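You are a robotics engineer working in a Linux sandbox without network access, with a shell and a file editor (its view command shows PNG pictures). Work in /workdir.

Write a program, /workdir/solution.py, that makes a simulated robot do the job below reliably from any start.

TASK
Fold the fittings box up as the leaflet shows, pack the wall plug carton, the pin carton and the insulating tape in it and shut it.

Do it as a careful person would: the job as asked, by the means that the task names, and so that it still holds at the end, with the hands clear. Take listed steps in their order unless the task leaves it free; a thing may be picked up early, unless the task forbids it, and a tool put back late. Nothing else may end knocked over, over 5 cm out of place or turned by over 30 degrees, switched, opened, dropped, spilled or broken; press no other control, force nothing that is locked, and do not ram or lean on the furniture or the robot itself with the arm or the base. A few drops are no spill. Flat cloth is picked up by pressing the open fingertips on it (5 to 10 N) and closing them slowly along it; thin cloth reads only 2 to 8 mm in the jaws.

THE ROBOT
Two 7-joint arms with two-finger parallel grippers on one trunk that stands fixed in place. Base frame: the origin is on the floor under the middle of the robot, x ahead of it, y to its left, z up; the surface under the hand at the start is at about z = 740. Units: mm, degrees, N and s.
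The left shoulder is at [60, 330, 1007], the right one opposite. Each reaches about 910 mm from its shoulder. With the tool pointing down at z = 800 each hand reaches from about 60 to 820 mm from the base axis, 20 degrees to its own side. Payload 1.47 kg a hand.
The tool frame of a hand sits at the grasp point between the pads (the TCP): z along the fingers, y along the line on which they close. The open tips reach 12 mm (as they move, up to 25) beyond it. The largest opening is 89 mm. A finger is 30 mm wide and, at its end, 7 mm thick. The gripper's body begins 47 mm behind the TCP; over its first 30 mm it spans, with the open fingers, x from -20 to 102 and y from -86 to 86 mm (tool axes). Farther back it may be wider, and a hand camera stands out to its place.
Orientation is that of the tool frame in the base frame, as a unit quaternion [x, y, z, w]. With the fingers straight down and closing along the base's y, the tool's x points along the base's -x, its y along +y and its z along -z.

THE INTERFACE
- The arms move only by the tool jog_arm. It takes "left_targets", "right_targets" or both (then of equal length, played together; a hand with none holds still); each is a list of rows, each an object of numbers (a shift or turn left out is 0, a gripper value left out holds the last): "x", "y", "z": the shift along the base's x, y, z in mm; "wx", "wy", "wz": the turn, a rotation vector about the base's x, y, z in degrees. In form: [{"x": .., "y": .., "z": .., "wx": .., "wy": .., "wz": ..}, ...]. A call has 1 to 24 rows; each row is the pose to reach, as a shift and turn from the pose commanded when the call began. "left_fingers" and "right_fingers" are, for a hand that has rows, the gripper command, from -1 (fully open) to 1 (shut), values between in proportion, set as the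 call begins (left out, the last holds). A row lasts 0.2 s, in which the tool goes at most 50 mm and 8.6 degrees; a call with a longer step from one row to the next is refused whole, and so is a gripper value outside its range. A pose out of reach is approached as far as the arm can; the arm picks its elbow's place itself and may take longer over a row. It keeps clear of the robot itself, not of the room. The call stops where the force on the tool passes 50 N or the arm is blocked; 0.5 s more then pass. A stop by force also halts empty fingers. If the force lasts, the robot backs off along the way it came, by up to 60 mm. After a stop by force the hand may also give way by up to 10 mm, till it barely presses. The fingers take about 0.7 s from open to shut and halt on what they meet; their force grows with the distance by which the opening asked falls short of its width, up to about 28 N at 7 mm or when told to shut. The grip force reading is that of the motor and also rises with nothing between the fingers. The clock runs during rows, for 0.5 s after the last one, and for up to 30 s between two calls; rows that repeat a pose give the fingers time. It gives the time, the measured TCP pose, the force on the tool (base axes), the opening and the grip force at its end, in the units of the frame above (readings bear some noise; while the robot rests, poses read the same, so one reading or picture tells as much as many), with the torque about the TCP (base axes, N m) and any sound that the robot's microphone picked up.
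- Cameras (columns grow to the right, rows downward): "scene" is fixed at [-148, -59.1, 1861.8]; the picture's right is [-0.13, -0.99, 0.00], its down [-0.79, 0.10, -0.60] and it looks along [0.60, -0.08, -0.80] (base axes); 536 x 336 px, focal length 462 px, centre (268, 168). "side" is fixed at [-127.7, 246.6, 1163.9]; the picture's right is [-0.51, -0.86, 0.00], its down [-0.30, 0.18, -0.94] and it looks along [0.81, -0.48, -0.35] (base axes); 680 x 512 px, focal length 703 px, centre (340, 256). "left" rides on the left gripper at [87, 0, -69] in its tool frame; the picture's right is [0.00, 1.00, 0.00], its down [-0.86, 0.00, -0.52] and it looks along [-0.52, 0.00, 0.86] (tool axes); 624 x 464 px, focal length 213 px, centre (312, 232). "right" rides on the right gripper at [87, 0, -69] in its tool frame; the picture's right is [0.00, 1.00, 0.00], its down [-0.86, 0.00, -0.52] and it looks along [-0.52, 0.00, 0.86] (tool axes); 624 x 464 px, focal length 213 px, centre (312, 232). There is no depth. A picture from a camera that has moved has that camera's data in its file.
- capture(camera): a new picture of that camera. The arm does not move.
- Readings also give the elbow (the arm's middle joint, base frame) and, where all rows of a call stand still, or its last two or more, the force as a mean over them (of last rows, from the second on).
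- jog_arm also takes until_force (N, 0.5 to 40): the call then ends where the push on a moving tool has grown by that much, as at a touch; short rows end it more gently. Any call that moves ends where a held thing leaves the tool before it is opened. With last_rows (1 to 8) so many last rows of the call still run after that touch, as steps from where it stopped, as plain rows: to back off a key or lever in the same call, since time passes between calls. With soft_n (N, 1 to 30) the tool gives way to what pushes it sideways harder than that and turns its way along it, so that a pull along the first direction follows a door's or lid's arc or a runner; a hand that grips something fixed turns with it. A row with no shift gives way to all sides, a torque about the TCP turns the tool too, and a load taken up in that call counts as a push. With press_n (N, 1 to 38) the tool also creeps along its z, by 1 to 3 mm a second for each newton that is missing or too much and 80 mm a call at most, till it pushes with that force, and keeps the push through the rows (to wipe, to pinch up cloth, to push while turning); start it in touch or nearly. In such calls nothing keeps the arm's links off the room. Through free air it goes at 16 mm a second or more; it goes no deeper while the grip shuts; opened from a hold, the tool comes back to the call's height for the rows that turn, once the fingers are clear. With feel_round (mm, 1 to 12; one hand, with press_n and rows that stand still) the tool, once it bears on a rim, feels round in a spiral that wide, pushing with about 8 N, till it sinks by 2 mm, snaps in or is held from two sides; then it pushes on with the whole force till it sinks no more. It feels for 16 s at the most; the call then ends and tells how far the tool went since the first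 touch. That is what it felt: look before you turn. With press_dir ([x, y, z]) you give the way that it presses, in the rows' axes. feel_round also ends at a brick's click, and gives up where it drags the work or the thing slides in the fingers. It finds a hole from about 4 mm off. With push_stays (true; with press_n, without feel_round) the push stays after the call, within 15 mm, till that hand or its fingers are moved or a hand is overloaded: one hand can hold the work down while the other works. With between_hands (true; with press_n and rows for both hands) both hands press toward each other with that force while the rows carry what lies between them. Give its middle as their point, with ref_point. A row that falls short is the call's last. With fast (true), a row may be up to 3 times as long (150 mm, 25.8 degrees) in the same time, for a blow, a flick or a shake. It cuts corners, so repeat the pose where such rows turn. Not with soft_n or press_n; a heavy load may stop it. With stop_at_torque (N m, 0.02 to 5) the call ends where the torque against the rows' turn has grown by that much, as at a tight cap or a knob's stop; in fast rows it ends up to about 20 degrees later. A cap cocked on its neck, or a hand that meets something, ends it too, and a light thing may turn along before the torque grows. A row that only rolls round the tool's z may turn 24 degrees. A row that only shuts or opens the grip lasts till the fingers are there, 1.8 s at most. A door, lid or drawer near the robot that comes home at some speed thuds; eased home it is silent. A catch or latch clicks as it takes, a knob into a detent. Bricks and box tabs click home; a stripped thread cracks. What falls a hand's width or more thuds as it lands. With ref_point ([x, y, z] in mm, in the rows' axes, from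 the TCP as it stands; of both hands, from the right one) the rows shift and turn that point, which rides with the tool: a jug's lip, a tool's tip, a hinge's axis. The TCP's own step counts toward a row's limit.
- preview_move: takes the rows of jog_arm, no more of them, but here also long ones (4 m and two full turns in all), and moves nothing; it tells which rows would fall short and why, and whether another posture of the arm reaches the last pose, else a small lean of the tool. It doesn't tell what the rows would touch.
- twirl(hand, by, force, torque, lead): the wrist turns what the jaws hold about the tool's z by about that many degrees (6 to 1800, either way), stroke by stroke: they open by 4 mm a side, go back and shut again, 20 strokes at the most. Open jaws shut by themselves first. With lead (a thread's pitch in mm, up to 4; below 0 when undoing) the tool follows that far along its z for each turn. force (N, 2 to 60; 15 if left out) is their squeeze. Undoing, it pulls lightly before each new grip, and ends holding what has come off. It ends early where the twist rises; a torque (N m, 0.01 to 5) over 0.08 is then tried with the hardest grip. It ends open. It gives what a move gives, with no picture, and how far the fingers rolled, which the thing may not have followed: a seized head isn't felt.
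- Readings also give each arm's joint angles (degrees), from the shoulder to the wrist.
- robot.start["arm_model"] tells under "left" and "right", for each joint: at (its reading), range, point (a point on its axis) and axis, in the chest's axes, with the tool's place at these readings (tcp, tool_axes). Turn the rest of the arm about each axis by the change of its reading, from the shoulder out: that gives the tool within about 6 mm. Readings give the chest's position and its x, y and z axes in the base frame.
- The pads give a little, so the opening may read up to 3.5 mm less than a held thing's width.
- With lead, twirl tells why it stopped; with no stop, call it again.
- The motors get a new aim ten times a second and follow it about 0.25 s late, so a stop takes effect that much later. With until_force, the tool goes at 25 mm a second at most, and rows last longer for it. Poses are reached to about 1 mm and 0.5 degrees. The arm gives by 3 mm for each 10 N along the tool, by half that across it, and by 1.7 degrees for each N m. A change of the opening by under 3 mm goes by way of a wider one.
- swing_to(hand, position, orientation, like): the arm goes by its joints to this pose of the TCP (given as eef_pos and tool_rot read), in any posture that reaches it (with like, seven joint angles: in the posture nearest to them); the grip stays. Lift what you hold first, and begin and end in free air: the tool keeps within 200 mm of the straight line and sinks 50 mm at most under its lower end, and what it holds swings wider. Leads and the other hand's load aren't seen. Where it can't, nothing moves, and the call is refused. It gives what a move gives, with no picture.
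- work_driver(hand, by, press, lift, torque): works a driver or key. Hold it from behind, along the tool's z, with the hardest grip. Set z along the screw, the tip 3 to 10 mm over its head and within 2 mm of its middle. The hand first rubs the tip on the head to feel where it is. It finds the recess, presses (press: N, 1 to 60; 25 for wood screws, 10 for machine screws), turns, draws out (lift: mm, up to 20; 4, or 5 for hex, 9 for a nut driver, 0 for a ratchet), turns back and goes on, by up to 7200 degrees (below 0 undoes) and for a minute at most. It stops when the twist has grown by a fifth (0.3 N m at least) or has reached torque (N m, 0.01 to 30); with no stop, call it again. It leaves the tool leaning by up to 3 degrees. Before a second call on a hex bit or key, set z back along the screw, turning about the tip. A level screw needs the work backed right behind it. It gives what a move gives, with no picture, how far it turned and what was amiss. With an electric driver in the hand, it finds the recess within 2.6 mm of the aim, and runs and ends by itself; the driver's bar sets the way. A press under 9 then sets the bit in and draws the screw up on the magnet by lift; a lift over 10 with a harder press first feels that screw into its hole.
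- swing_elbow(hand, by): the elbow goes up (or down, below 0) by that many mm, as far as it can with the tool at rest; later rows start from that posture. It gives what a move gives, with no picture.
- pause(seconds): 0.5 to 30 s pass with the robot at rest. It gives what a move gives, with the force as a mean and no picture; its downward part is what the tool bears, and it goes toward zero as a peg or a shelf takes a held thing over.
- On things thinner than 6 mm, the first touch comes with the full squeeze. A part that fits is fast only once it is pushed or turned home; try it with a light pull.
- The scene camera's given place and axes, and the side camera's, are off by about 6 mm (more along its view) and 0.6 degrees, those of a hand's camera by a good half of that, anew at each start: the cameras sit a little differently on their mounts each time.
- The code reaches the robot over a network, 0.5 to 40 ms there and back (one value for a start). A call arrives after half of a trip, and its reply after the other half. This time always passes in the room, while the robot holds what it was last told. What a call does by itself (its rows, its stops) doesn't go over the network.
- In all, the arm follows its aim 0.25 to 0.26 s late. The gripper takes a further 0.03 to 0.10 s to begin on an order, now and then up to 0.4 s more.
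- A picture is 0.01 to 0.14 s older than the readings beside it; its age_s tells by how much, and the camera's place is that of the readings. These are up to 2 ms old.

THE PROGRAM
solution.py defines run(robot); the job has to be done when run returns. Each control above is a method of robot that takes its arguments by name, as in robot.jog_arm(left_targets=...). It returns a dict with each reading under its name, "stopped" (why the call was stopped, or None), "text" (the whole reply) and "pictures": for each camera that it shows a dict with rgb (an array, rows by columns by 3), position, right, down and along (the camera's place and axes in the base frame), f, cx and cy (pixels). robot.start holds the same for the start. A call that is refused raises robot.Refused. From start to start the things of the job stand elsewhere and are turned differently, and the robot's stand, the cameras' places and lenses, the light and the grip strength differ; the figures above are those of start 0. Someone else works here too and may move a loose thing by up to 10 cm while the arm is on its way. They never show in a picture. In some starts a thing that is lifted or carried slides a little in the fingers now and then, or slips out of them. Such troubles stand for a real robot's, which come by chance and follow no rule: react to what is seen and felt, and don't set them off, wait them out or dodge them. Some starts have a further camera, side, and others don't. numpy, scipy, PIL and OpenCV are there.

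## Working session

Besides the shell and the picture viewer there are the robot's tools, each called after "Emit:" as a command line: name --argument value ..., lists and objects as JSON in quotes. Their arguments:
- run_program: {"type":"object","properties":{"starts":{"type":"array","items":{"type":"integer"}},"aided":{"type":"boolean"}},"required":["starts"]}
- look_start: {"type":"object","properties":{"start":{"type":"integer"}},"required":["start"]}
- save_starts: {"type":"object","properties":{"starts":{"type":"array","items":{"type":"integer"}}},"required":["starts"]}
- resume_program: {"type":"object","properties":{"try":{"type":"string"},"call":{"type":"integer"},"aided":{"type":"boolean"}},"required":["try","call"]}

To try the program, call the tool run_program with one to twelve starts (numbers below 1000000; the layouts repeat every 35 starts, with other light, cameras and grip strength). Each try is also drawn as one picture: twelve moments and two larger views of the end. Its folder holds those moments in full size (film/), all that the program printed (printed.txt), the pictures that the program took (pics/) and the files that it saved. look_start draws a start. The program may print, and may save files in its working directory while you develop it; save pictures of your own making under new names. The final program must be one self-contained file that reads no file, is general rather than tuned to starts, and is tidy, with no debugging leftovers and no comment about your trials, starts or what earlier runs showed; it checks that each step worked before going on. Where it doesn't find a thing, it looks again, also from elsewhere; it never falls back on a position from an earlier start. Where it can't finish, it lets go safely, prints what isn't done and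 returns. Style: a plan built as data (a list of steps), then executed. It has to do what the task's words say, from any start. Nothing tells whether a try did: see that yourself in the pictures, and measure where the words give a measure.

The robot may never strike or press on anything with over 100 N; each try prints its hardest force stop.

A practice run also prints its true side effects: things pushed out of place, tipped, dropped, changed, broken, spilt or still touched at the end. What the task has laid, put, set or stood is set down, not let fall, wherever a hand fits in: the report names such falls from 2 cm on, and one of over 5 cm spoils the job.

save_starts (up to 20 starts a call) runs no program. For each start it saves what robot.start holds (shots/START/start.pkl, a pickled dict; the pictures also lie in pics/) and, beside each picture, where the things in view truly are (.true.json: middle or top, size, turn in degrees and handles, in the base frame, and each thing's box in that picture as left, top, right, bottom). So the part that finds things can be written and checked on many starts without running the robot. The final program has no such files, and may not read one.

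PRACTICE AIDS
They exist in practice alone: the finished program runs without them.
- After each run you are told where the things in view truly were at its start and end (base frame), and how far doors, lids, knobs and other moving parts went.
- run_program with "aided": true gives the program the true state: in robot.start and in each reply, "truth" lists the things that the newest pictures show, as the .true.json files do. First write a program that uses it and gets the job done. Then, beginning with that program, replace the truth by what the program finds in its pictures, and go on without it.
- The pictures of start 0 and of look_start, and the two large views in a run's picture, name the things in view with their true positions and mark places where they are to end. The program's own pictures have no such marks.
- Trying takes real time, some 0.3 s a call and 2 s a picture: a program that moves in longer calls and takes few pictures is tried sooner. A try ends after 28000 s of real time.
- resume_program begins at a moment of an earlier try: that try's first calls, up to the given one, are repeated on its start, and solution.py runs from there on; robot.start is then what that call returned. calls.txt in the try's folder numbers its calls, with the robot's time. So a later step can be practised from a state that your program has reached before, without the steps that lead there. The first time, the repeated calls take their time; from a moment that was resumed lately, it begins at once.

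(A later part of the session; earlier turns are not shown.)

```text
truly, parts that move: fittings box left front ear turns from 90 (shut) to 0 (open) degrees: -0 at the start, -0 to 161.5 on the way, 89.4 at the end; fittings box front wall turns from 90 (shut) to 0 (open) degrees: -0 at the start, -0.8 to 90.1 on the way, 85.3 at the end; fittings box left outer wall turns from 90 (shut) to 0 (open) degrees: -0 at the start, -1.3 to 91 on the way, 89.4 at the end; fittings box left wall top turns from 90 (shut) to 0 (open) degrees: -0 at the start, -0.1 to 101.5 on the way, 94.3 at the end; fittings box left inner wall turns from 90 (shut) to 0 (open) degrees: -0 at the start, -0.1 to 109 on the way, 84.9 at the end; fittings box right front ear turns from 90 (shut) to 0 (open) degrees: -0 at the start, -0 to 158.6 on the way, 89.4 at the end; fittings box left back ear turns from 90 (shut) to 0 (open) degrees: 0 at the start, 0 to 162.8 on the way, 89.4 at the end; fittings box left lid wing turns from 90 (shut) to 0 (open) degrees: 0 at the start, -1.2 to 166.5 on the way, 96.2 at the end
Could not fold the tuck: the right arm fell short.
Not done: fold the tuck; shut the lid; take the hands away

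start 2120: the program ran to its end; ended at 239 s after 115 calls; force stops 0; side effects: none; picture: runs/078_start2120/film.png
truly, at the start (base frame, mm): fittings box middle [603.0, -55.0, 741.0], turned -111.0 degrees; wall plug carton middle [770.0, 94.0, 749.0], turned -11.0 degrees; fittings box inside top [606.0, -56.0, 742.0], turned -111.0 degrees; pin carton middle [736.0, -352.0, 748.0], turned 118.0 degrees; insulating tape middle [662.0, 176.0, 748.0], turned -150.0 degrees; fittings box right inner wall middle [545.0, -207.0, 741.0], turned to -0.0 degrees (shut 90.0, open 0.0); fittings box right front ear middle [499.0, -122.0, 741.0], turned to -0.0 degrees (shut 90.0, open 0.0); fittings box right wall top middle [554.0, -181.0, 741.0], turned to -0.0 degrees (shut 90.0, open 0.0); fittings box right outer wall middle [564.0, -155.0, 741.0], turned to -0.0 degrees (shut 90.0, open 0.0); fittings box left front ear middle [570.0, 64.0, 741.0], turned to -0.0 degrees (shut 90.0, open 0.0); fittings box right back ear middle [635.0, -174.0, 741.0], turned to 0.0 degrees (shut 90.0, open 0.0); fittings box front wall middle [533.0, -28.0, 741.0], turned to 0.0 degrees (shut 90.0, open 0.0); fittings box left inner wall middle [661.0, 97.0, 741.0], turned to -0.0 degrees (shut 90.0, open 0.0); fittings box left wall top middle [651.0, 71.0, 741.0], turned to -0.0 degrees (shut 90.0, open 0.0); fittings box left outer wall middle [641.0, 45.0, 741.0], turned to -0.0 degrees (shut 90.0, open 0.0); wide washer middle [560.0, -503.0, 759.0], turned 0.0 degrees
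truly, at the end (base frame, mm): fittings box middle [531.0, 22.0, 741.0], turned -91.0 degrees; wall plug carton middle [671.0, -254.0, 749.0], turned -35.0 degrees; fittings box inside top [535.0, 22.0, 742.0], turned -91.0 degrees; pin carton middle [736.0, -352.0, 748.0], turned 118.0 degrees; insulating tape middle [573.0, -335.0, 748.0], turned 172.0 degrees; fittings box tuck flap middle [607.0, 20.0, 908.0], turned to 0.4 degrees (shut 90.0, open 0.0); fittings box left lid wing middle [597.0, 112.0, 840.0], turned to -0.3 degrees (shut 90.0, open 0.0); fittings box lid middle [595.0, 21.0, 839.0], turned to -0.9 degrees (shut 90.0, open 0.0); fittings box right lid wing middle [594.0, -71.0, 840.0], turned to 0.2 degrees (shut 90.0, open 0.0); fittings box left front ear middle [485.0, 101.0, 773.0], turned to 90.1 degrees (shut 90.0, open 0.0); fittings box left back ear middle [564.0, 100.0, 768.0], turned to 90.1 degrees (shut 90.0, open 0.0); fittings box back wall middle [583.0, 21.0, 767.0], turned to 81.1 degrees (shut 90.0, open 0.0); fittings box right front ear middle [466.0, -77.0, 760.0], turned to 0.1 degrees (shut 90.0, open 0.0); fittings box left outer wall middle [532.0, 129.0, 741.0], turned to 0.1 degrees (shut 90.0, open 0.0); fittings box front wall middle [466.0, 23.0, 761.0], turned to 51.9 degrees (shut 90.0, open 0.0); fittings box left wall top middle [533.0, 157.0, 741.0], turned to -0.0 degrees (shut 90.0, open 0.0)
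truly, parts that move: fittings box right inner wall turns from 90 (shut) to 0 (open) degrees: -0 at the start, -0 to -0 on the way, -0 at the end; fittings box right front ear turns from 90 (shut) to 0 (open) degrees: -0 at the start, -0 to 0.1 on the way, 0.1 at the end; fittings box right wall top turns from 90 (shut) to 0 (open) degrees: -0 at the start, -0 to -0 on the way, -0 at the end; fittings box right outer wall turns from 90 (shut) to 0 (open) degrees: -0 at the start, -1.9 to 0.5 on the way, 0.4 at the end; fittings box left front ear turns from 90 (shut) to 0 (open) degrees: -0 at the start, -0 to 165.9 on the way, 90.1 at the end; fittings box right back ear turns from 90 (shut) to 0 (open) degrees: 0 at the start, -0.5 to 0.7 on the way, 0.2 at the end; fittings box front wall turns from 90 (shut) to 0 (open) degrees: 0 at the start, -1 to 89.6 on the way, 51.9 at the end; fittings box left inner wall turns from 90 (shut) to 0 (open) degrees: -0 at the start, -0 to -0 on the way, -0 at the end
Could not hold the walls by the left ears: the right arm fell short.
Not done: hold the walls by the left ears; fold the right ears in; roll the right wall; hold the right wall; roll the left wall; set the tray down; pack the wall plug carton; pack the pin carton; pack the insulating tape; fold the right wing in; fold the left wing in; fold the tuck; shut the lid; take the hands away

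start 2121: the program ran to its end; ended at 579 s after 311 calls; force stops 0; side effects: none; picture: runs/078_start2121/film.png
truly, at the start (base frame, mm): fittings box middle [596.0, -26.0, 741.0], turned -90.0 degrees; wall plug carton middle [745.0, 224.0, 749.0], turned 44.0 degrees; fittings box inside top [600.0, -26.0, 742.0], turned -90.0 degrees; pin carton middle [730.0, -273.0, 748.0], turned -117.0 degrees; insulating tape middle [637.0, 209.0, 748.0], turned 174.0 degrees; fittings box right front ear middle [523.0, -125.0, 741.0], turned to -0.0 degrees (shut 90.0, open 0.0); fittings box left front ear middle [523.0, 73.0, 741.0], turned to -0.0 degrees (shut 90.0, open 0.0); fittings box right inner wall middle [595.0, -189.0, 741.0], turned to -0.0 degrees (shut 90.0, open 0.0); fittings box right wall top middle [595.0, -161.0, 741.0], turned to -0.0 degrees (shut 90.0, open 0.0); fittings box left inner wall middle [596.0, 137.0, 741.0], turned to -0.0 degrees (shut 90.0, open 0.0); fittings box right outer wall middle [595.0, -133.0, 741.0], turned to -0.0 degrees (shut 90.0, open 0.0); fittings box left wall top middle [596.0, 109.0, 741.0], turned to -0.0 degrees (shut 90.0, open 0.0); fittings box front wall middle [521.0, -26.0, 741.0], turned to 0.0 degrees (shut 90.0, open 0.0); fittings box left outer wall middle [596.0, 81.0, 741.0], turned to -0.0 degrees (shut 90.0, open 0.0); wide washer middle [560.0, -403.0, 759.0], turned 0.0 degrees; fittings box right back ear middle [668.0, -126.0, 741.0], turned to 0.0 degrees (shut 90.0, open 0.0)
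truly, at the end (base frame, mm): fittings box middle [541.0, -5.0, 741.0], turned -87.0 degrees; wall plug carton middle [542.0, 25.0, 751.0], turned 4.0 degrees; fittings box inside top [545.0, -5.0, 742.0], turned -87.0 degrees; pin carton middle [543.0, -38.0, 750.0], turned 3.0 degrees; insulating tape middle [548.0, 17.0, 768.0], turned 165.0 degrees; wide washer middle [560.0, -403.0, 759.0], turned 0.0 degrees; wide washer middle [560.0, -458.0, 759.0], turned 0.0 degrees; wide washer middle [560.0, -513.0, 759.0], turned 0.0 degrees; washer holder middle [560.0, -485.0, 751.0], turned -90.0 degrees; wide washer middle [560.0, -568.0, 759.0], turned 0.0 degrees; dome nut middle [560.0, -650.0, 748.0], turned 0.0 degrees; shelf bracket middle [699.0, -395.0, 780.0], turned -86.0 degrees; fittings box right wall top middle [545.0, -83.0, 793.0], turned to 91.9 degrees (shut 90.0, open 0.0); fittings box right front ear middle [516.0, -85.0, 766.0], turned to 89.4 degrees (shut 90.0, open 0.0); fittings box left wall top middle [537.0, 74.0, 793.0], turned to 92.5 degrees (shut 90.0, open 0.0); dome nut middle [560.0, -697.0, 748.0], turned 25.0 degrees
truly, parts that move: fittings box right front ear turns from 90 (shut) to 0 (open) degrees: -0 at the start, -0 to 157.7 on the way, 89.4 at the end; fittings box left front ear turns from 90 (shut) to 0 (open) degrees: -0 at the start, -0 to 164.2 on the way, 89.4 at the end; fittings box right inner wall turns from 90 (shut) to 0 (open) degrees: -0 at the start, -0 to 107.3 on the way, 87.3 at the end; fittings box right wall top turns from 90 (shut) to 0 (open) degrees: -0 at the start, -0 to 100.8 on the way, 91.9 at the end; fittings box left inner wall turns from 90 (shut) to 0 (open) degrees: -0 at the start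, -0 to 108.3 on the way, 86.7 at the end; fittings box right outer wall turns from 90 (shut) to 0 (open) degrees: -0 at the start, -1.6 to 90.7 on the way, 89.5 at the end; fittings box left wall top turns from 90 (shut) to 0 (open) degrees: -0 at the start, -0 to 100.9 on the way, 92.5 at the end; fittings box front wall turns from 90 (shut) to 0 (open) degrees: 0 at the start, -0.7 to 89.7 on the way, 86.6 at the end
The box is folded, packed and shut.

start 2104: the program ran to its end; ended at 635 s after 354 calls; force stops 0; side effects: none; picture: runs/078_start2104/film.png
truly, at the start (base frame, mm): fittings box middle [551.0, -139.0, 741.0], turned -29.0 degrees; wall plug carton middle [520.0, 159.0, 749.0], turned -156.0 degrees; fittings box inside top [553.0, -136.0, 742.0], turned -29.0 degrees; pin carton middle [898.0, -147.0, 748.0], turned -108.0 degrees; insulating tape middle [444.0, 94.0, 748.0], turned -163.0 degrees; fittings box right front ear middle [602.0, -251.0, 741.0], turned to -0.0 degrees (shut 90.0, open 0.0); fittings box front wall middle [515.0, -204.0, 741.0], turned to 0.0 degrees (shut 90.0, open 0.0); fittings box left lid wing middle [544.0, 36.0, 741.0], turned to 0.0 degrees (shut 90.0, open 0.0); fittings box right outer wall middle [644.0, -192.0, 741.0], turned to -0.0 degrees (shut 90.0, open 0.0); fittings box right wall top middle [669.0, -206.0, 741.0], turned to -0.0 degrees (shut 90.0, open 0.0); fittings box left back ear middle [500.0, -27.0, 741.0], turned to 0.0 degrees (shut 90.0, open 0.0); fittings box left front ear middle [429.0, -154.0, 741.0], turned to -0.0 degrees (shut 90.0, open 0.0); fittings box right inner wall middle [693.0, -219.0, 741.0], turned to -0.0 degrees (shut 90.0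, open 0.0); fittings box tuck flap middle [658.0, 51.0, 741.0], turned to -0.0 degrees (shut 90.0, open 0.0); fittings box lid middle [624.0, -10.0, 741.0], turned to -0.0 degrees (shut 90.0, open 0.0); fittings box right back ear middle [673.0, -125.0, 741.0], turned to 0.0 degrees (shut 90.0, open 0.0)
truly, at the end (base frame, mm): fittings box middle [473.0, -78.0, 741.0], turned -71.0 degrees; wall plug carton middle [467.0, -51.0, 751.0], turned -160.0 degrees; fittings box inside top [476.0, -77.0, 742.0], turned -71.0 degrees; pin carton middle [488.0, -107.0, 750.0], turned -160.0 degrees; insulating tape middle [475.0, -56.0, 768.0], turned -146.0 degrees; fittings box right wall top middle [498.0, -152.0, 793.0], turned to 94.0 degrees (shut 90.0, open 0.0); fittings box right front ear middle [470.0, -162.0, 767.0], turned to 89.4 degrees (shut 90.0, open 0.0); fittings box right outer wall middle [499.0, -155.0, 767.0], turned to 89.5 degrees (shut 90.0, open 0.0); fittings box right lid wing middle [495.0, -145.0, 772.0], turned to 95.8 degrees (shut 90.0, open 0.0); fittings box right inner wall middle [497.0, -150.0, 767.0], turned to 85.2 degrees (shut 90.0, open 0.0); fittings box right back ear middle [524.0, -143.0, 765.0], turned to 89.4 degrees (shut 90.0, open 0.0); fittings box front wall middle [424.0, -95.0, 766.0], turned to 84.2 degrees (shut 90.0, open 0.0); fittings box tuck flap middle [428.0, -93.0, 766.0], turned to 88.4 degrees (shut 90.0, open 0.0); fittings box lid middle [472.0, -78.0, 791.0], turned to 91.0 degrees (shut 90.0, open 0.0)
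truly, parts that move: fittings box right front ear turns from 90 (shut) to 0 (open) degrees: -0 at the start, -0 to 154 on the way, 89.4 at the end; fittings box front wall turns from 90 (shut) to 0 (open) degrees: 0 at the start, -0.6 to 89.6 on the way, 84.2 at the end; fittings box left lid wing turns from 90 (shut) to 0 (open) degrees: 0 at the start, -1.4 to 161 on the way, 93 at the end; fittings box right outer wall turns from 90 (shut) to 0 (open) degrees: -0 at the start, -1.7 to 90.8 on the way, 89.5 at the end; fittings box right wall top turns from 90 (shut) to 0 (open) degrees: -0 at the start, -0 to 103.2 on the way, 94 at the end; fittings box left back ear turns from 90 (shut) to 0 (open) degrees: 0 at the start, 0 to 159.5 on the way, 89.4 at the end; fittings box left front ear turns from 90 (shut) to 0 (open) degrees: -0 at the start, -0 to 164.1 on the way, 89.4 at the end; fittings box right inner wall turns from 90 (shut) to 0 (open) degrees: -0 at the start, -0 to 105.5 on the way, 85.2 at the end
The box is folded, packed and shut.

start 2109: the program ran to its end; ended at 526 s after 318 calls; force stops 0; side effects: none; picture: runs/078_start2109/film.png
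truly, at the start (base frame, mm): fittings box middle [527.0, -83.0, 741.0], turned -84.0 degrees; wall plug carton middle [575.0, 154.0, 749.0], turned 127.0 degrees; fittings box inside top [531.0, -82.0, 742.0], turned -84.0 degrees; pin carton middle [837.0, -288.0, 748.0], turned 122.0 degrees; insulating tape middle [513.0, 270.0, 748.0], turned -80.0 degrees; fittings box right front ear middle [466.0, -189.0, 741.0], turned to -0.0 degrees (shut 90.0, open 0.0); fittings box front wall middle [454.0, -91.0, 741.0], turned to 0.0 degrees (shut 90.0, open 0.0); fittings box left inner wall middle [509.0, 79.0, 741.0], turned to -0.0 degrees (shut 90.0, open 0.0); fittings box right outer wall middle [539.0, -189.0, 741.0], turned to -0.0 degrees (shut 90.0, open 0.0); fittings box right wall top middle [542.0, -217.0, 741.0], turned to -0.0 degrees (shut 90.0, open 0.0); fittings box left wall top middle [512.0, 52.0, 741.0], turned to -0.0 degrees (shut 90.0, open 0.0); fittings box right inner wall middle [545.0, -245.0, 741.0], turned to -0.0 degrees (shut 90.0, open 0.0); fittings box left front ear middle [444.0, 8.0, 741.0], turned to -0.0 degrees (shut 90.0, open 0.0); fittings box left outer wall middle [515.0, 24.0, 741.0], turned to -0.0 degrees (shut 90.0, open 0.0); fittings box right back ear middle [611.0, -173.0, 741.0], turned to 0.0 degrees (shut 90.0, open 0.0); fittings box back wall middle [601.0, -75.0, 741.0], turned to -0.0 degrees (shut 90.0, open 0.0)
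truly, at the end (base frame, mm): fittings box middle [475.0, -61.0, 741.0], turned -69.0 degrees; wall plug carton middle [469.0, -33.0, 751.0], turned 22.0 degrees; fittings box inside top [479.0, -60.0, 742.0], turned -69.0 degrees; pin carton middle [490.0, -90.0, 750.0], turned -159.0 degrees; insulating tape middle [475.0, -38.0, 768.0], turned -74.0 degrees; fittings box right wall top middle [504.0, -135.0, 793.0], turned to 94.0 degrees (shut 90.0, open 0.0); fittings box right front ear middle [476.0, -145.0, 767.0], turned to 89.4 degrees (shut 90.0, open 0.0); fittings box right outer wall middle [505.0, -137.0, 767.0], turned to 89.5 degrees (shut 90.0, open 0.0); fittings box right lid wing middle [500.0, -127.0, 772.0], turned to 97.2 degrees (shut 90.0, open 0.0); fittings box right inner wall middle [503.0, -132.0, 767.0], turned to 85.2 degrees (shut 90.0, open 0.0); fittings box right back ear middle [529.0, -124.0, 765.0], turned to 89.4 degrees (shut 90.0, open 0.0); fittings box front wall middle [428.0, -80.0, 767.0], turned to 85.2 degrees (shut 90.0, open 0.0); fittings box tuck flap middle [431.0, -78.0, 766.0], turned to 88.4 degrees (shut 90.0, open 0.0); fittings box lid middle [475.0, -61.0, 791.0], turned to 91.0 degrees (shut 90.0, open 0.0)
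truly, parts that move: fittings box right front ear turns from 90 (shut) to 0 (open) degrees: -0 at the start, -0 to 162.1 on the way, 89.4 at the end; fittings box front wall turns from 90 (shut) to 0 (open) degrees: 0 at the start, -0.4 to 88.8 on the way, 85.2 at the end; fittings box left inner wall turns from 90 (shut) to 0 (open) degrees: -0 at the start, -0 to 108.2 on the way, 85.7 at the end; fittings box right outer wall turns from 90 (shut) to 0 (open) degrees: -0 at the start, -2 to 90.7 on the way, 89.5 at the end; fittings box right wall top turns from 90 (shut) to 0 (open) degrees: -0 at the start, -0 to 102.8 on the way, 94 at the end; fittings box left wall top turns from 90 (shut) to 0 (open) degrees: -0 at the start, -0 to 100.4 on the way, 93.5 at the end; fittings box right inner wall turns from 90 (shut) to 0 (open) degrees: -0 at the start, -0 to 107.9 on the way, 85.2 at the end; fittings box left front ear turns from 90 (shut) to 0 (open) degrees: -0 at the start, -0 to 166.3 on the way, 89.4 at the end
The box is folded, packed and shut.

start 2116: the program ran to its end; ended at 552 s after 314 calls; force stops 0; side effects: none; picture: runs/078_start2116/film.png
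truly, at the start (base frame, mm): fittings box middle [519.0, -115.0, 741.0], turned -56.0 degrees; wall plug carton middle [481.0, 120.0, 749.0], turned -86.0 degrees; fittings box inside top [522.0, -112.0, 742.0], turned -56.0 degrees; pin carton middle [897.0, -170.0, 748.0], turned 75.0 degrees; insulating tape middle [524.0, 208.0, 748.0], turned 75.0 degrees; fittings box right front ear middle [515.0, -238.0, 741.0], turned to -0.0 degrees (shut 90.0, open 0.0); fittings box right wall top middle [595.0, -227.0, 741.0], turned to -0.0 degrees (shut 90.0, open 0.0); fittings box right inner wall middle [611.0, -249.0, 741.0], turned to -0.0 degrees (shut 90.0, open 0.0); fittings box right outer wall middle [579.0, -203.0, 741.0], turned to -0.0 degrees (shut 90.0, open 0.0); fittings box front wall middle [458.0, -156.0, 741.0], turned to 0.0 degrees (shut 90.0, open 0.0); fittings box right back ear middle [635.0, -156.0, 741.0], turned to 0.0 degrees (shut 90.0, open 0.0); fittings box left inner wall middle [427.0, 20.0, 741.0], turned to -0.0 degrees (shut 90.0, open 0.0); fittings box left wall top middle [443.0, -3.0, 741.0], turned to -0.0 degrees (shut 90.0, open 0.0); fittings box back wall middle [581.0, -73.0, 741.0], turned to -0.0 degrees (shut 90.0, open 0.0); fittings box left back ear middle [523.0, 8.0, 741.0], turned to 0.0 degrees (shut 90.0, open 0.0); fittings box left outer wall middle [459.0, -26.0, 741.0], turned to -0.0 degrees (shut 90.0, open 0.0)
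truly, at the end (base frame, mm): fittings box middle [477.0, -76.0, 741.0], turned -69.0 degrees; wall plug carton middle [469.0, -46.0, 751.0], turned -159.0 degrees; fittings box inside top [481.0, -75.0, 742.0], turned -69.0 degrees; pin carton middle [495.0, -103.0, 750.0], turned -159.0 degrees; insulating tape middle [479.0, -54.0, 768.0], turned 72.0 degrees; fittings box right wall top middle [505.0, -150.0, 793.0], turned to 94.5 degrees (shut 90.0, open 0.0); fittings box right front ear middle [477.0, -160.0, 767.0], turned to 89.4 degrees (shut 90.0, open 0.0); fittings box right outer wall middle [506.0, -152.0, 767.0], turned to 89.5 degrees (shut 90.0, open 0.0); fittings box right lid wing middle [502.0, -143.0, 772.0], turned to 94.1 degrees (shut 90.0, open 0.0); fittings box right inner wall middle [504.0, -147.0, 767.0], turned to 84.7 degrees (shut 90.0, open 0.0); fittings box right back ear middle [530.0, -140.0, 765.0], turned to 89.4 degrees (shut 90.0, open 0.0); fittings box front wall middle [429.0, -94.0, 766.0], turned to 84.4 degrees (shut 90.0, open 0.0); fittings box tuck flap middle [433.0, -93.0, 766.0], turned to 88.4 degrees (shut 90.0, open 0.0); fittings box lid middle [477.0, -76.0, 791.0], turned to 91.0 degrees (shut 90.0, open 0.0)
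truly, parts that move: fittings box right front ear turns from 90 (shut) to 0 (open) degrees: -0 at the start, -0 to 161.6 on the way, 89.4 at the end; fittings box right wall top turns from 90 (shut) to 0 (open) degrees: -0 at the start, -0 to 102.3 on the way, 94.5 at the end; fittings box right inner wall turns from 90 (shut) to 0 (open) degrees: -0 at the start, -0.1 to 105.4 on the way, 84.7 at the end; fittings box right outer wall turns from 90 (shut) to 0 (open) degrees: -0 at the start, -2 to 90.7 on the way, 89.5 at the end; fittings box front wall turns from 90 (shut) to 0 (open) degrees: 0 at the start, -0.4 to 89.3 on the way, 84.4 at the end; fittings box right back ear turns from 90 (shut) to 0 (open) degrees: 0 at the start, -0.4 to 172 on the way, 89.4 at the end; fittings box left inner wall turns from 90 (shut) to 0 (open) degrees: -0 at the start, -0 to 105.7 on the way, 86.2 at the end; fittings box left wall top turns from 90 (shut) to 0 (open) degrees: -0 at the start, -0 to 98.3 on the way, 93 at the end
The box is folded, packed and shut.

start 2130: the program ran to its end; ended at 583 s after 329 calls; force stops 0; side effects: none; picture: runs/078_start2130/film.png
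truly, at the start (base frame, mm): fittings box middle [560.0, -182.0, 741.0], turned -74.0 degrees; wall plug carton middle [382.0, -13.0, 749.0], turned 59.0 degrees; fittings box inside top [564.0, -181.0, 742.0], turned -74.0 degrees; pin carton middle [869.0, -318.0, 748.0], turned -129.0 degrees; insulating tape middle [530.0, 0.0, 750.0], turned -37.0 degrees; fittings box left inner wall middle [515.0, -26.0, 741.0], turned to -0.0 degrees (shut 90.0, open 0.0); fittings box left wall top middle [523.0, -52.0, 741.0], turned to -0.0 degrees (shut 90.0, open 0.0); fittings box right front ear middle [518.0, -298.0, 741.0], turned to -0.0 degrees (shut 90.0, open 0.0); fittings box left outer wall middle [530.0, -79.0, 741.0], turned to -0.0 degrees (shut 90.0, open 0.0); fittings box front wall middle [489.0, -203.0, 741.0], turned to -0.0 degrees (shut 90.0, open 0.0); fittings box left front ear middle [463.0, -107.0, 741.0], turned to -0.0 degrees (shut 90.0, open 0.0); fittings box left back ear middle [603.0, -67.0, 741.0], turned to 0.0 degrees (shut 90.0, open 0.0); fittings box right outer wall middle [590.0, -285.0, 741.0], turned to -0.0 degrees (shut 90.0, open 0.0); fittings box right wall top middle [598.0, -312.0, 741.0], turned to -0.0 degrees (shut 90.0, open 0.0); fittings box right inner wall middle [605.0, -339.0, 741.0], turned to -0.0 degrees (shut 90.0, open 0.0); fittings box left lid wing middle [678.0, -53.0, 741.0], turned to 0.0 degrees (shut 90.0, open 0.0)
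truly, at the end (base frame, mm): fittings box middle [461.0, -123.0, 741.0], turned -68.0 degrees; wall plug carton middle [452.0, -93.0, 751.0], turned 22.0 degrees; fittings box inside top [465.0, -122.0, 742.0], turned -68.0 degrees; pin carton middle [477.0, -152.0, 750.0], turned -158.0 degrees; insulating tape middle [460.0, -100.0, 768.0], turned -122.0 degrees; fittings box right wall top middle [491.0, -196.0, 793.0], turned to 94.6 degrees (shut 90.0, open 0.0); fittings box right front ear middle [464.0, -207.0, 766.0], turned to 89.4 degrees (shut 90.0, open 0.0); fittings box right outer wall middle [491.0, -198.0, 767.0], turned to 89.5 degrees (shut 90.0, open 0.0); fittings box right lid wing middle [487.0, -189.0, 772.0], turned to 95.4 degrees (shut 90.0, open 0.0); fittings box right inner wall middle [490.0, -194.0, 767.0], turned to 84.6 degrees (shut 90.0, open 0.0); fittings box right back ear middle [516.0, -186.0, 765.0], turned to 89.4 degrees (shut 90.0, open 0.0); fittings box front wall middle [415.0, -142.0, 767.0], turned to 86.6 degrees (shut 90.0, open 0.0); fittings box tuck flap middle [418.0, -141.0, 766.0], turned to 88.5 degrees (shut 90.0, open 0.0); fittings box lid middle [461.0, -123.0, 791.0], turned to 91.0 degrees (shut 90.0, open 0.0); fittings box back wall middle [506.0, -105.0, 767.0], turned to 91.5 degrees (shut 90.0, open 0.0); fittings box left wall top middle [432.0, -50.0, 793.0], turned to 92.9 degrees (shut 90.0, open 0.0)
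truly, parts that move: fittings box left inner wall turns from 90 (shut) to 0 (open) degrees: -0 at the start, -0 to 106.6 on the way, 86.3 at the end; fittings box left wall top turns from 90 (shut) to 0 (open) degrees: -0 at the start, -0 to 102.5 on the way, 92.9 at the end; fittings box right front ear turns from 90 (shut) to 0 (open) degrees: -0 at the start, -0 to 160.5 on the way, 89.4 at the end; fittings box left outer wall turns from 90 (shut) to 0 (open) degrees: -0 at the start, -0 to 90.7 on the way, 89.5 at the end; fittings box front wall turns from 90 (shut) to 0 (open) degrees: -0 at the start, -0.7 to 89.9 on the way, 86.6 at the end; fittings box left front ear turns from 90 (shut) to 0 (open) degrees: -0 at the start, -0 to 163.6 on the way, 89.4 at the end; fittings box left back ear turns from 90 (shut) to 0 (open) degrees: 0 at the start, 0 to 160.4 on the way, 89.4 at the end; fittings box right outer wall turns from 90 (shut) to 0 (open) degrees: -0 at the start, -1.5 to 90.7 on the way, 89.5 at the end
The box is folded, packed and shut.

start 2107: the program ran to its end; ended at 570 s after 326 calls; force stops 0; side effects: none; picture: runs/078_start2107/film.png
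truly, at the start (base frame, mm): fittings box middle [485.0, -53.0, 741.0], turned -81.0 degrees; wall plug carton middle [569.0, 109.0, 749.0], turned 41.0 degrees; fittings box inside top [489.0, -52.0, 742.0], turned -81.0 degrees; pin carton middle [845.0, -177.0, 748.0], turned -92.0 degrees; insulating tape middle [419.0, 135.0, 750.0], turned -168.0 degrees; fittings box left inner wall middle [458.0, 108.0, 741.0], turned to -0.0 degrees (shut 90.0, open 0.0); fittings box left wall top middle [463.0, 81.0, 741.0], turned to -0.0 degrees (shut 90.0, open 0.0); fittings box right front ear middle [429.0, -163.0, 741.0], turned to -0.0 degrees (shut 90.0, open 0.0); fittings box left outer wall middle [467.0, 53.0, 741.0], turned to -0.0 degrees (shut 90.0, open 0.0); fittings box left front ear middle [397.0, 33.0, 741.0], turned to -0.0 degrees (shut 90.0, open 0.0); fittings box right inner wall middle [511.0, -214.0, 741.0], turned to -0.0 degrees (shut 90.0, open 0.0); fittings box right wall top middle [507.0, -186.0, 741.0], turned to -0.0 degrees (shut 90.0, open 0.0); fittings box left back ear middle [540.0, 57.0, 741.0], turned to 0.0 degrees (shut 90.0, open 0.0); fittings box right outer wall middle [502.0, -159.0, 741.0], turned to -0.0 degrees (shut 90.0, open 0.0); fittings box front wall middle [412.0, -65.0, 741.0], turned to 0.0 degrees (shut 90.0, open 0.0); fittings box left lid wing middle [617.0, 62.0, 741.0], turned to 0.0 degrees (shut 90.0, open 0.0)
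truly, at the end (base frame, mm): fittings box middle [473.0, -64.0, 741.0], turned -73.0 degrees; wall plug carton middle [466.0, -35.0, 751.0], turned 16.0 degrees; fittings box inside top [477.0, -63.0, 742.0], turned -73.0 degrees; pin carton middle [486.0, -92.0, 750.0], turned 18.0 degrees; insulating tape middle [473.0, -44.0, 768.0], turned -176.0 degrees; fittings box right wall top middle [496.0, -140.0, 793.0], turned to 94.1 degrees (shut 90.0, open 0.0); fittings box right front ear middle [468.0, -148.0, 766.0], turned to 89.4 degrees (shut 90.0, open 0.0); fittings box right outer wall middle [496.0, -142.0, 767.0], turned to 89.5 degrees (shut 90.0, open 0.0); fittings box right inner wall middle [495.0, -137.0, 767.0], turned to 85.1 degrees (shut 90.0, open 0.0); fittings box right lid wing middle [492.0, -132.0, 772.0], turned to 97.7 degrees (shut 90.0, open 0.0); fittings box right back ear middle [521.0, -132.0, 765.0], turned to 89.4 degrees (shut 90.0, open 0.0); fittings box front wall middle [425.0, -79.0, 767.0], turned to 87.1 degrees (shut 90.0, open 0.0); fittings box tuck flap middle [428.0, -78.0, 766.0], turned to 88.5 degrees (shut 90.0, open 0.0); fittings box lid middle [473.0, -65.0, 791.0], turned to 91.0 degrees (shut 90.0, open 0.0)
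truly, parts that move: fittings box left inner wall turns from 90 (shut) to 0 (open) degrees: -0 at the start, -0 to 105.7 on the way, 84.7 at the end; fittings box left wall top turns from 90 (shut) to 0 (open) degrees: -0 at the start, -0.1 to 102.7 on the way, 94.5 at the end; fittings box right front ear turns from 90 (shut) to 0 (open) degrees: -0 at the start, -0 to 166.1 on the way, 89.4 at the end; fittings box left outer wall turns from 90 (shut) to 0 (open) degrees: -0 at the start, -0 to 90.6 on the way, 89.5 at the end; fittings box left front ear turns from 90 (shut) to 0 (open) degrees: -0 at the start, -0 to 165.6 on the way, 89.4 at the end; fittings box right inner wall turns from 90 (shut) to 0 (open) degrees: -0 at the start, -0 to 105.9 on the way, 85.1 at the end; fittings box right wall top turns from 90 (shut) to 0 (open) degrees: -0 at the start, -0 to 102.9 on the way, 94.1 at the end; fittings box left back ear turns from 90 (shut) to 0 (open) degrees: 0 at the start, 0 to 161.8 on the way, 89.4 at the end
The box is folded, packed and shut.

start 2124: the program ran to its end; ended at 542 s after 312 calls; force stops 0; side effects: none; picture: runs/078_start2124/film.png
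truly, at the start (base frame, mm): fittings box middle [551.0, -164.0, 741.0], turned -62.0 degrees; wall plug carton middle [352.0, -36.0, 749.0], turned -157.0 degrees; fittings box inside top [555.0, -162.0, 742.0], turned -62.0 degrees; pin carton middle [797.0, -291.0, 748.0], turned -22.0 degrees; insulating tape middle [518.0, 180.0, 748.0], turned 52.0 degrees; fittings box left inner wall middle [474.0, -21.0, 741.0], turned to -0.0 degrees (shut 90.0, open 0.0); fittings box left wall top middle [487.0, -45.0, 741.0], turned to -0.0 degrees (shut 90.0, open 0.0); fittings box left outer wall middle [500.0, -70.0, 741.0], turned to -0.0 degrees (shut 90.0, open 0.0); fittings box left back ear middle [568.0, -42.0, 741.0], turned to 0.0 degrees (shut 90.0, open 0.0); fittings box left front ear middle [440.0, -111.0, 741.0], turned to -0.0 degrees (shut 90.0, open 0.0); fittings box left lid wing middle [639.0, -13.0, 741.0], turned to 0.0 degrees (shut 90.0, open 0.0); fittings box front wall middle [486.0, -199.0, 741.0], turned to 0.0 degrees (shut 90.0, open 0.0); fittings box back wall middle [617.0, -129.0, 741.0], turned to -0.0 degrees (shut 90.0, open 0.0); fittings box right front ear middle [534.0, -286.0, 741.0], turned to -0.0 degrees (shut 90.0, open 0.0); fittings box lid middle [681.0, -94.0, 741.0], turned to -0.0 degrees (shut 90.0, open 0.0); box leaflet middle [797.0, 75.0, 873.0], turned -45.0 degrees
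truly, at the end (base frame, mm): fittings box middle [462.0, -125.0, 741.0], turned -69.0 degrees; wall plug carton middle [452.0, -98.0, 751.0], turned -158.0 degrees; fittings box inside top [466.0, -123.0, 742.0], turned -69.0 degrees; pin carton middle [475.0, -154.0, 750.0], turned 23.0 degrees; insulating tape middle [462.0, -103.0, 768.0], turned 71.0 degrees; fittings box right wall top middle [490.0, -198.0, 793.0], turned to 94.2 degrees (shut 90.0, open 0.0); fittings box right front ear middle [463.0, -208.0, 766.0], turned to 89.4 degrees (shut 90.0, open 0.0); fittings box right outer wall middle [491.0, -200.0, 767.0], turned to 89.5 degrees (shut 90.0, open 0.0); fittings box right lid wing middle [487.0, -190.0, 772.0], turned to 96.7 degrees (shut 90.0, open 0.0); fittings box right inner wall middle [489.0, -195.0, 767.0], turned to 84.9 degrees (shut 90.0, open 0.0); fittings box right back ear middle [516.0, -188.0, 765.0], turned to 89.4 degrees (shut 90.0, open 0.0); fittings box front wall middle [415.0, -143.0, 767.0], turned to 86.8 degrees (shut 90.0, open 0.0); fittings box tuck flap middle [418.0, -142.0, 766.0], turned to 88.5 degrees (shut 90.0, open 0.0); fittings box lid middle [462.0, -125.0, 791.0], turned to 91.0 degrees (shut 90.0, open 0.0); fittings box back wall middle [506.0, -107.0, 767.0], turned to 91.5 degrees (shut 90.0, open 0.0); fittings box left wall top middle [433.0, -51.0, 793.0], turned to 93.1 degrees (shut 90.0, open 0.0)
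truly, parts that move: fittings box left inner wall turns from 90 (shut) to 0 (open) degrees: -0 at the start, -0 to 107 on the way, 86.1 at the end; fittings box left wall top turns from 90 (shut) to 0 (open) degrees: -0 at the start, -0 to 103 on the way, 93.1 at the end; fittings box left outer wall turns from 90 (shut) to 0 (open) degrees: -0 at the start, -0.1 to 90.6 on the way, 89.5 at the end; fittings box left back ear turns from 90 (shut) to 0 (open) degrees: 0 at the start, 0 to 156.3 on the way, 89.4 at the end; fittings box left front ear turns from 90 (shut) to 0 (open) degrees: -0 at the start, -0 to 163.4 on the way, 89.4 at the end; fittings box left lid wing turns from 90 (shut) to 0 (open) degrees: 0 at the start, -0.6 to 164.4 on the way, 95.1 at the end; fittings box front wall turns from 90 (shut) to 0 (open) degrees: 0 at the start, -0.7 to 89.5 on the way, 86.8 at the end; fittings box back wall turns from 90 (shut) to 0 (open) degrees: -0 at the start, -0 to 140.6 on the way, 91.5 at the end
The box is folded, packed and shut.

start 2134: the program ran to its end; ended at 563 s after 316 calls; force stops 0; side effects: none; picture: runs/078_start2134/film.png
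truly, at the start (base frame, mm): fittings box middle [516.0, -188.0, 741.0], turned -58.0 degrees; wall plug carton middle [509.0, 18.0, 749.0], turned 131.0 degrees; fittings box inside top [519.0, -186.0, 742.0], turned -58.0 degrees; pin carton middle [780.0, -250.0, 748.0], turned -180.0 degrees; insulating tape middle [494.0, 154.0, 748.0], turned -97.0 degrees; fittings box front wall middle [453.0, -227.0, 741.0], turned to 0.0 degrees (shut 90.0, open 0.0); fittings box left front ear middle [402.0, -142.0, 741.0], turned to -0.0 degrees (shut 90.0, open 0.0); fittings box left inner wall middle [431.0, -49.0, 741.0], turned to -0.0 degrees (shut 90.0, open 0.0); fittings box right front ear middle [506.0, -311.0, 741.0], turned to -0.0 degrees (shut 90.0, open 0.0); fittings box left wall top middle [445.0, -73.0, 741.0], turned to -0.0 degrees (shut 90.0, open 0.0); fittings box left outer wall middle [460.0, -97.0, 741.0], turned to -0.0 degrees (shut 90.0, open 0.0); fittings box right outer wall middle [572.0, -280.0, 741.0], turned to -0.0 degrees (shut 90.0, open 0.0); fittings box left back ear middle [526.0, -66.0, 741.0], turned to 0.0 degrees (shut 90.0, open 0.0); fittings box right wall top middle [587.0, -304.0, 741.0], turned to -0.0 degrees (shut 90.0, open 0.0); fittings box back wall middle [579.0, -149.0, 741.0], turned to -0.0 degrees (shut 90.0, open 0.0); fittings box right inner wall middle [601.0, -327.0, 741.0], turned to -0.0 degrees (shut 90.0, open 0.0)
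truly, at the end (base frame, mm): fittings box middle [447.0, -110.0, 741.0], turned -70.0 degrees; wall plug carton middle [441.0, -81.0, 751.0], turned -161.0 degrees; fittings box inside top [451.0, -109.0, 742.0], turned -70.0 degrees; pin carton middle [462.0, -142.0, 750.0], turned -160.0 degrees; insulating tape middle [448.0, -86.0, 768.0], turned -108.0 degrees; fittings box right wall top middle [474.0, -184.0, 793.0], turned to 92.7 degrees (shut 90.0, open 0.0); fittings box right front ear middle [446.0, -194.0, 767.0], turned to 89.4 degrees (shut 90.0, open 0.0); fittings box right outer wall middle [474.0, -187.0, 767.0], turned to 89.5 degrees (shut 90.0, open 0.0); fittings box right lid wing middle [470.0, -177.0, 772.0], turned to 96.0 degrees (shut 90.0, open 0.0); fittings box right inner wall middle [473.0, -182.0, 767.0], turned to 86.5 degrees (shut 90.0, open 0.0); fittings box right back ear middle [499.0, -175.0, 765.0], turned to 89.4 degrees (shut 90.0, open 0.0); fittings box front wall middle [399.0, -127.0, 767.0], turned to 85.6 degrees (shut 90.0, open 0.0); fittings box lid middle [447.0, -110.0, 791.0], turned to 91.0 degrees (shut 90.0, open 0.0); fittings box tuck flap middle [403.0, -126.0, 766.0], turned to 88.4 degrees (shut 90.0, open 0.0); fittings box back wall middle [492.0, -94.0, 767.0], turned to 91.5 degrees (shut 90.0, open 0.0); fittings box left wall top middle [420.0, -36.0, 793.0], turned to 92.7 degrees (shut 90.0, open 0.0)
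truly, parts that move: fittings box front wall turns from 90 (shut) to 0 (open) degrees: 0 at the start, -0.5 to 89.5 on the way, 85.6 at the end; fittings box left front ear turns from 90 (shut) to 0 (open) degrees: -0 at the start, -0 to 160.5 on the way, 89.4 at the end; fittings box left inner wall turns from 90 (shut) to 0 (open) degrees: -0 at the start, -0 to 108.1 on the way, 86.5 at the end; fittings box right front ear turns from 90 (shut) to 0 (open) degrees: -0 at the start, -0 to 156.6 on the way, 89.4 at the end; fittings box left wall top turns from 90 (shut) to 0 (open) degrees: -0 at the start, -0 to 102.7 on the way, 92.7 at the end; fittings box left outer wall turns from 90 (shut) to 0 (open) degrees: -0 at the start, -0.1 to 90.8 on the way, 89.5 at the end; fittings box right outer wall turns from 90 (shut) to 0 (open) degrees: -0 at the start, -1.4 to 90.6 on the way, 89.5 at the end; fittings box left back ear turns from 90 (shut) to 0 (open) degrees: 0 at the start, 0 to 155.2 on the way, 89.4 at the end
The box is folded, packed and shut.
```

```bash
cd /workdir
tail -22 runs/078_start2103/calls.txt | tr '\n' ';'; ls runs/078_start2103/pics/*.png | tail -8; ls runs/078_start2103/
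```

```text
243 424.6 s jog_arm;244 425.6 s pause;245 426.5 s jog_arm;246 427.6 s jog_arm;247 428.8 s jog_arm;248 429.8 s pause;249 429.8 s capture;250 432.6 s jog_arm;251 439.8 s swing_to;252 440.5 s jog_arm;253 443.6 s swing_to;254 444.7 s jog_arm;255 445.7 s pause;256 445.8 s capture;257 445.8 s capture;258 446.9 s jog_arm;259 448.2 s jog_arm;260 449.5 s jog_arm;261 450.3 s jog_arm;262 451.4 s jog_arm;263 453.2 s jog_arm;264 454.1 s jog_arm;runs/078_start2103/pics/253_right.png
runs/078_start2103/pics/262_right.png
runs/078_start2103/pics/268_left.png
runs/078_start2103/pics/272_left.png
runs/078_start2103/pics/276_left.png
runs/078_start2103/pics/284_left.png
runs/078_start2103/pics/292_left.png
runs/078_start2103/pics/293_right.png
calls.txt
film
film.png
pics
printed.txt
solution.py
```

View /workdir/runs/078_start2103/film.png

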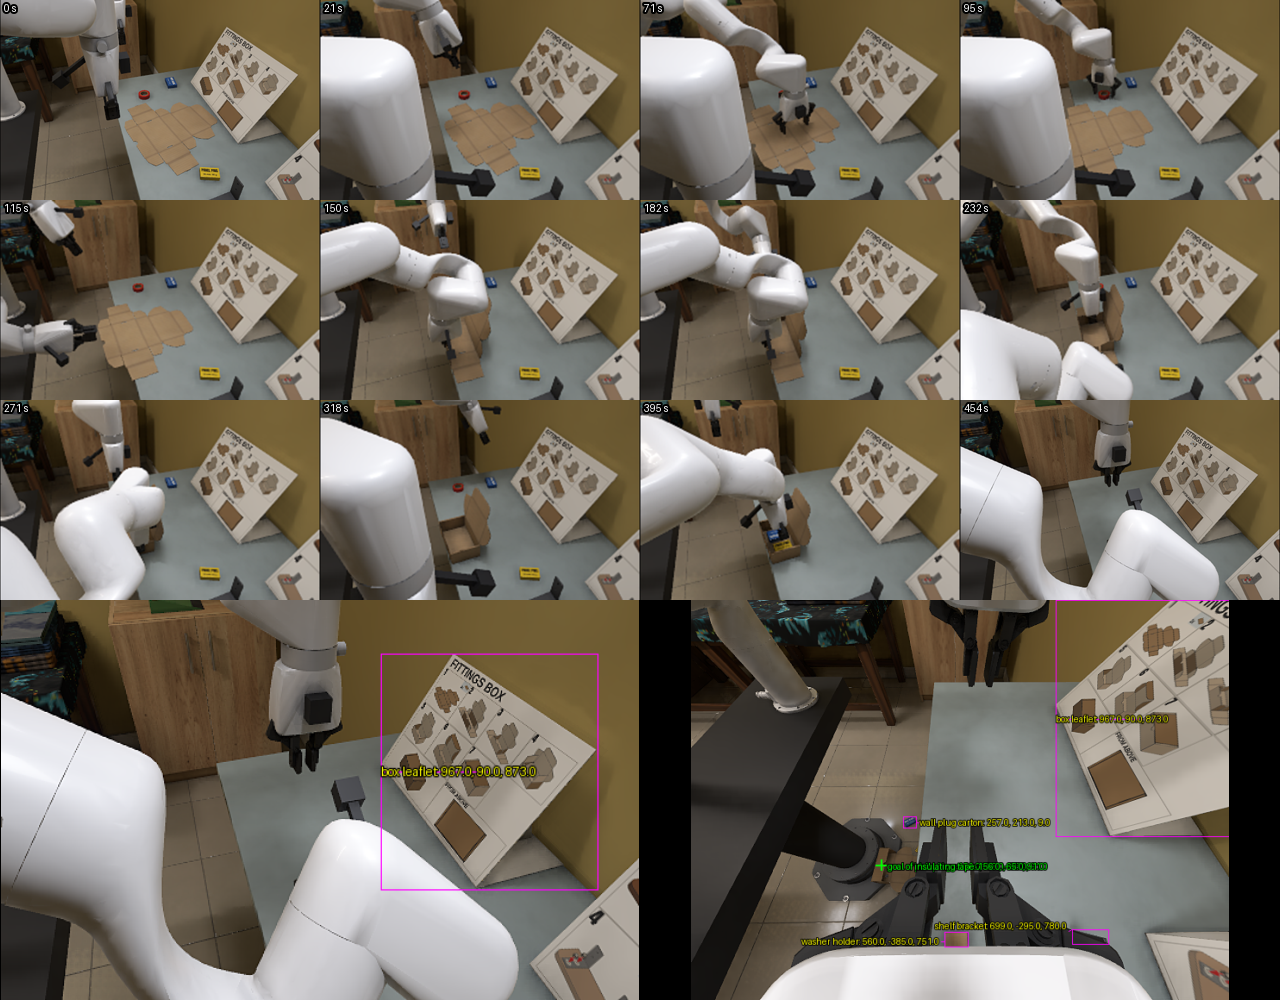

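```bash
cd /workdir; ls; ls runs/078_start2103 runs/078_start2103/pics | head -80; wc -l w/p1.py w/p2.py w/p3.py w/p4.py solution.py; cat runs/078_start2103/printed.txt
```

```text
__pycache__
a.png
pics
runs
shots
solution.py
start0
w
runs/078_start2103:
calls.txt
film
film.png
pics
printed.txt
solution.py

runs/078_start2103/pics:
000_left.json
000_left.png
000_right.json
000_right.png
000_scene.json
000_scene.png
000_side.json
000_side.png
005_right.json
005_right.png
009_right.json
009_right.png
014_left.json
014_left.png
017_left.json
017_left.png
024_left.json
024_left.png
031_left.json
031_left.png
039_left.json
039_left.png
044_left.json
044_left.png
049_left.json
049_left.png
064_left.json
064_left.png
083_left.json
083_left.png
085_left.json
085_left.png
093_left.json
093_left.png
094_right.json
094_right.png
106_left.json
106_left.png
107_right.json
107_right.png
123_left.json
123_left.png
124_right.json
124_right.png
135_left.json
135_left.png
136_right.json
136_right.png
140_left.json
140_left.png
141_right.json
141_right.png
172_left.json
172_left.png
173_right.json
173_right.png
200_left.json
200_left.png
201_right.json
201_right.png
208_left.json
208_left.png
216_left.json
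216_left.png
222_left.json
222_left.png
226_left.json
226_left.png
230_left.json
230_left.png
239_left.json
   171 w/p1.py
   247 w/p2.py
   389 w/p3.py
   962 w/p4.py
  1769 solution.py
  3538 total
Could not fold the right wing in: the left hand missed the card.
Not done: fold the right wing in; fold the left wing in; fold the tuck; shut the lid; take the hands away
```

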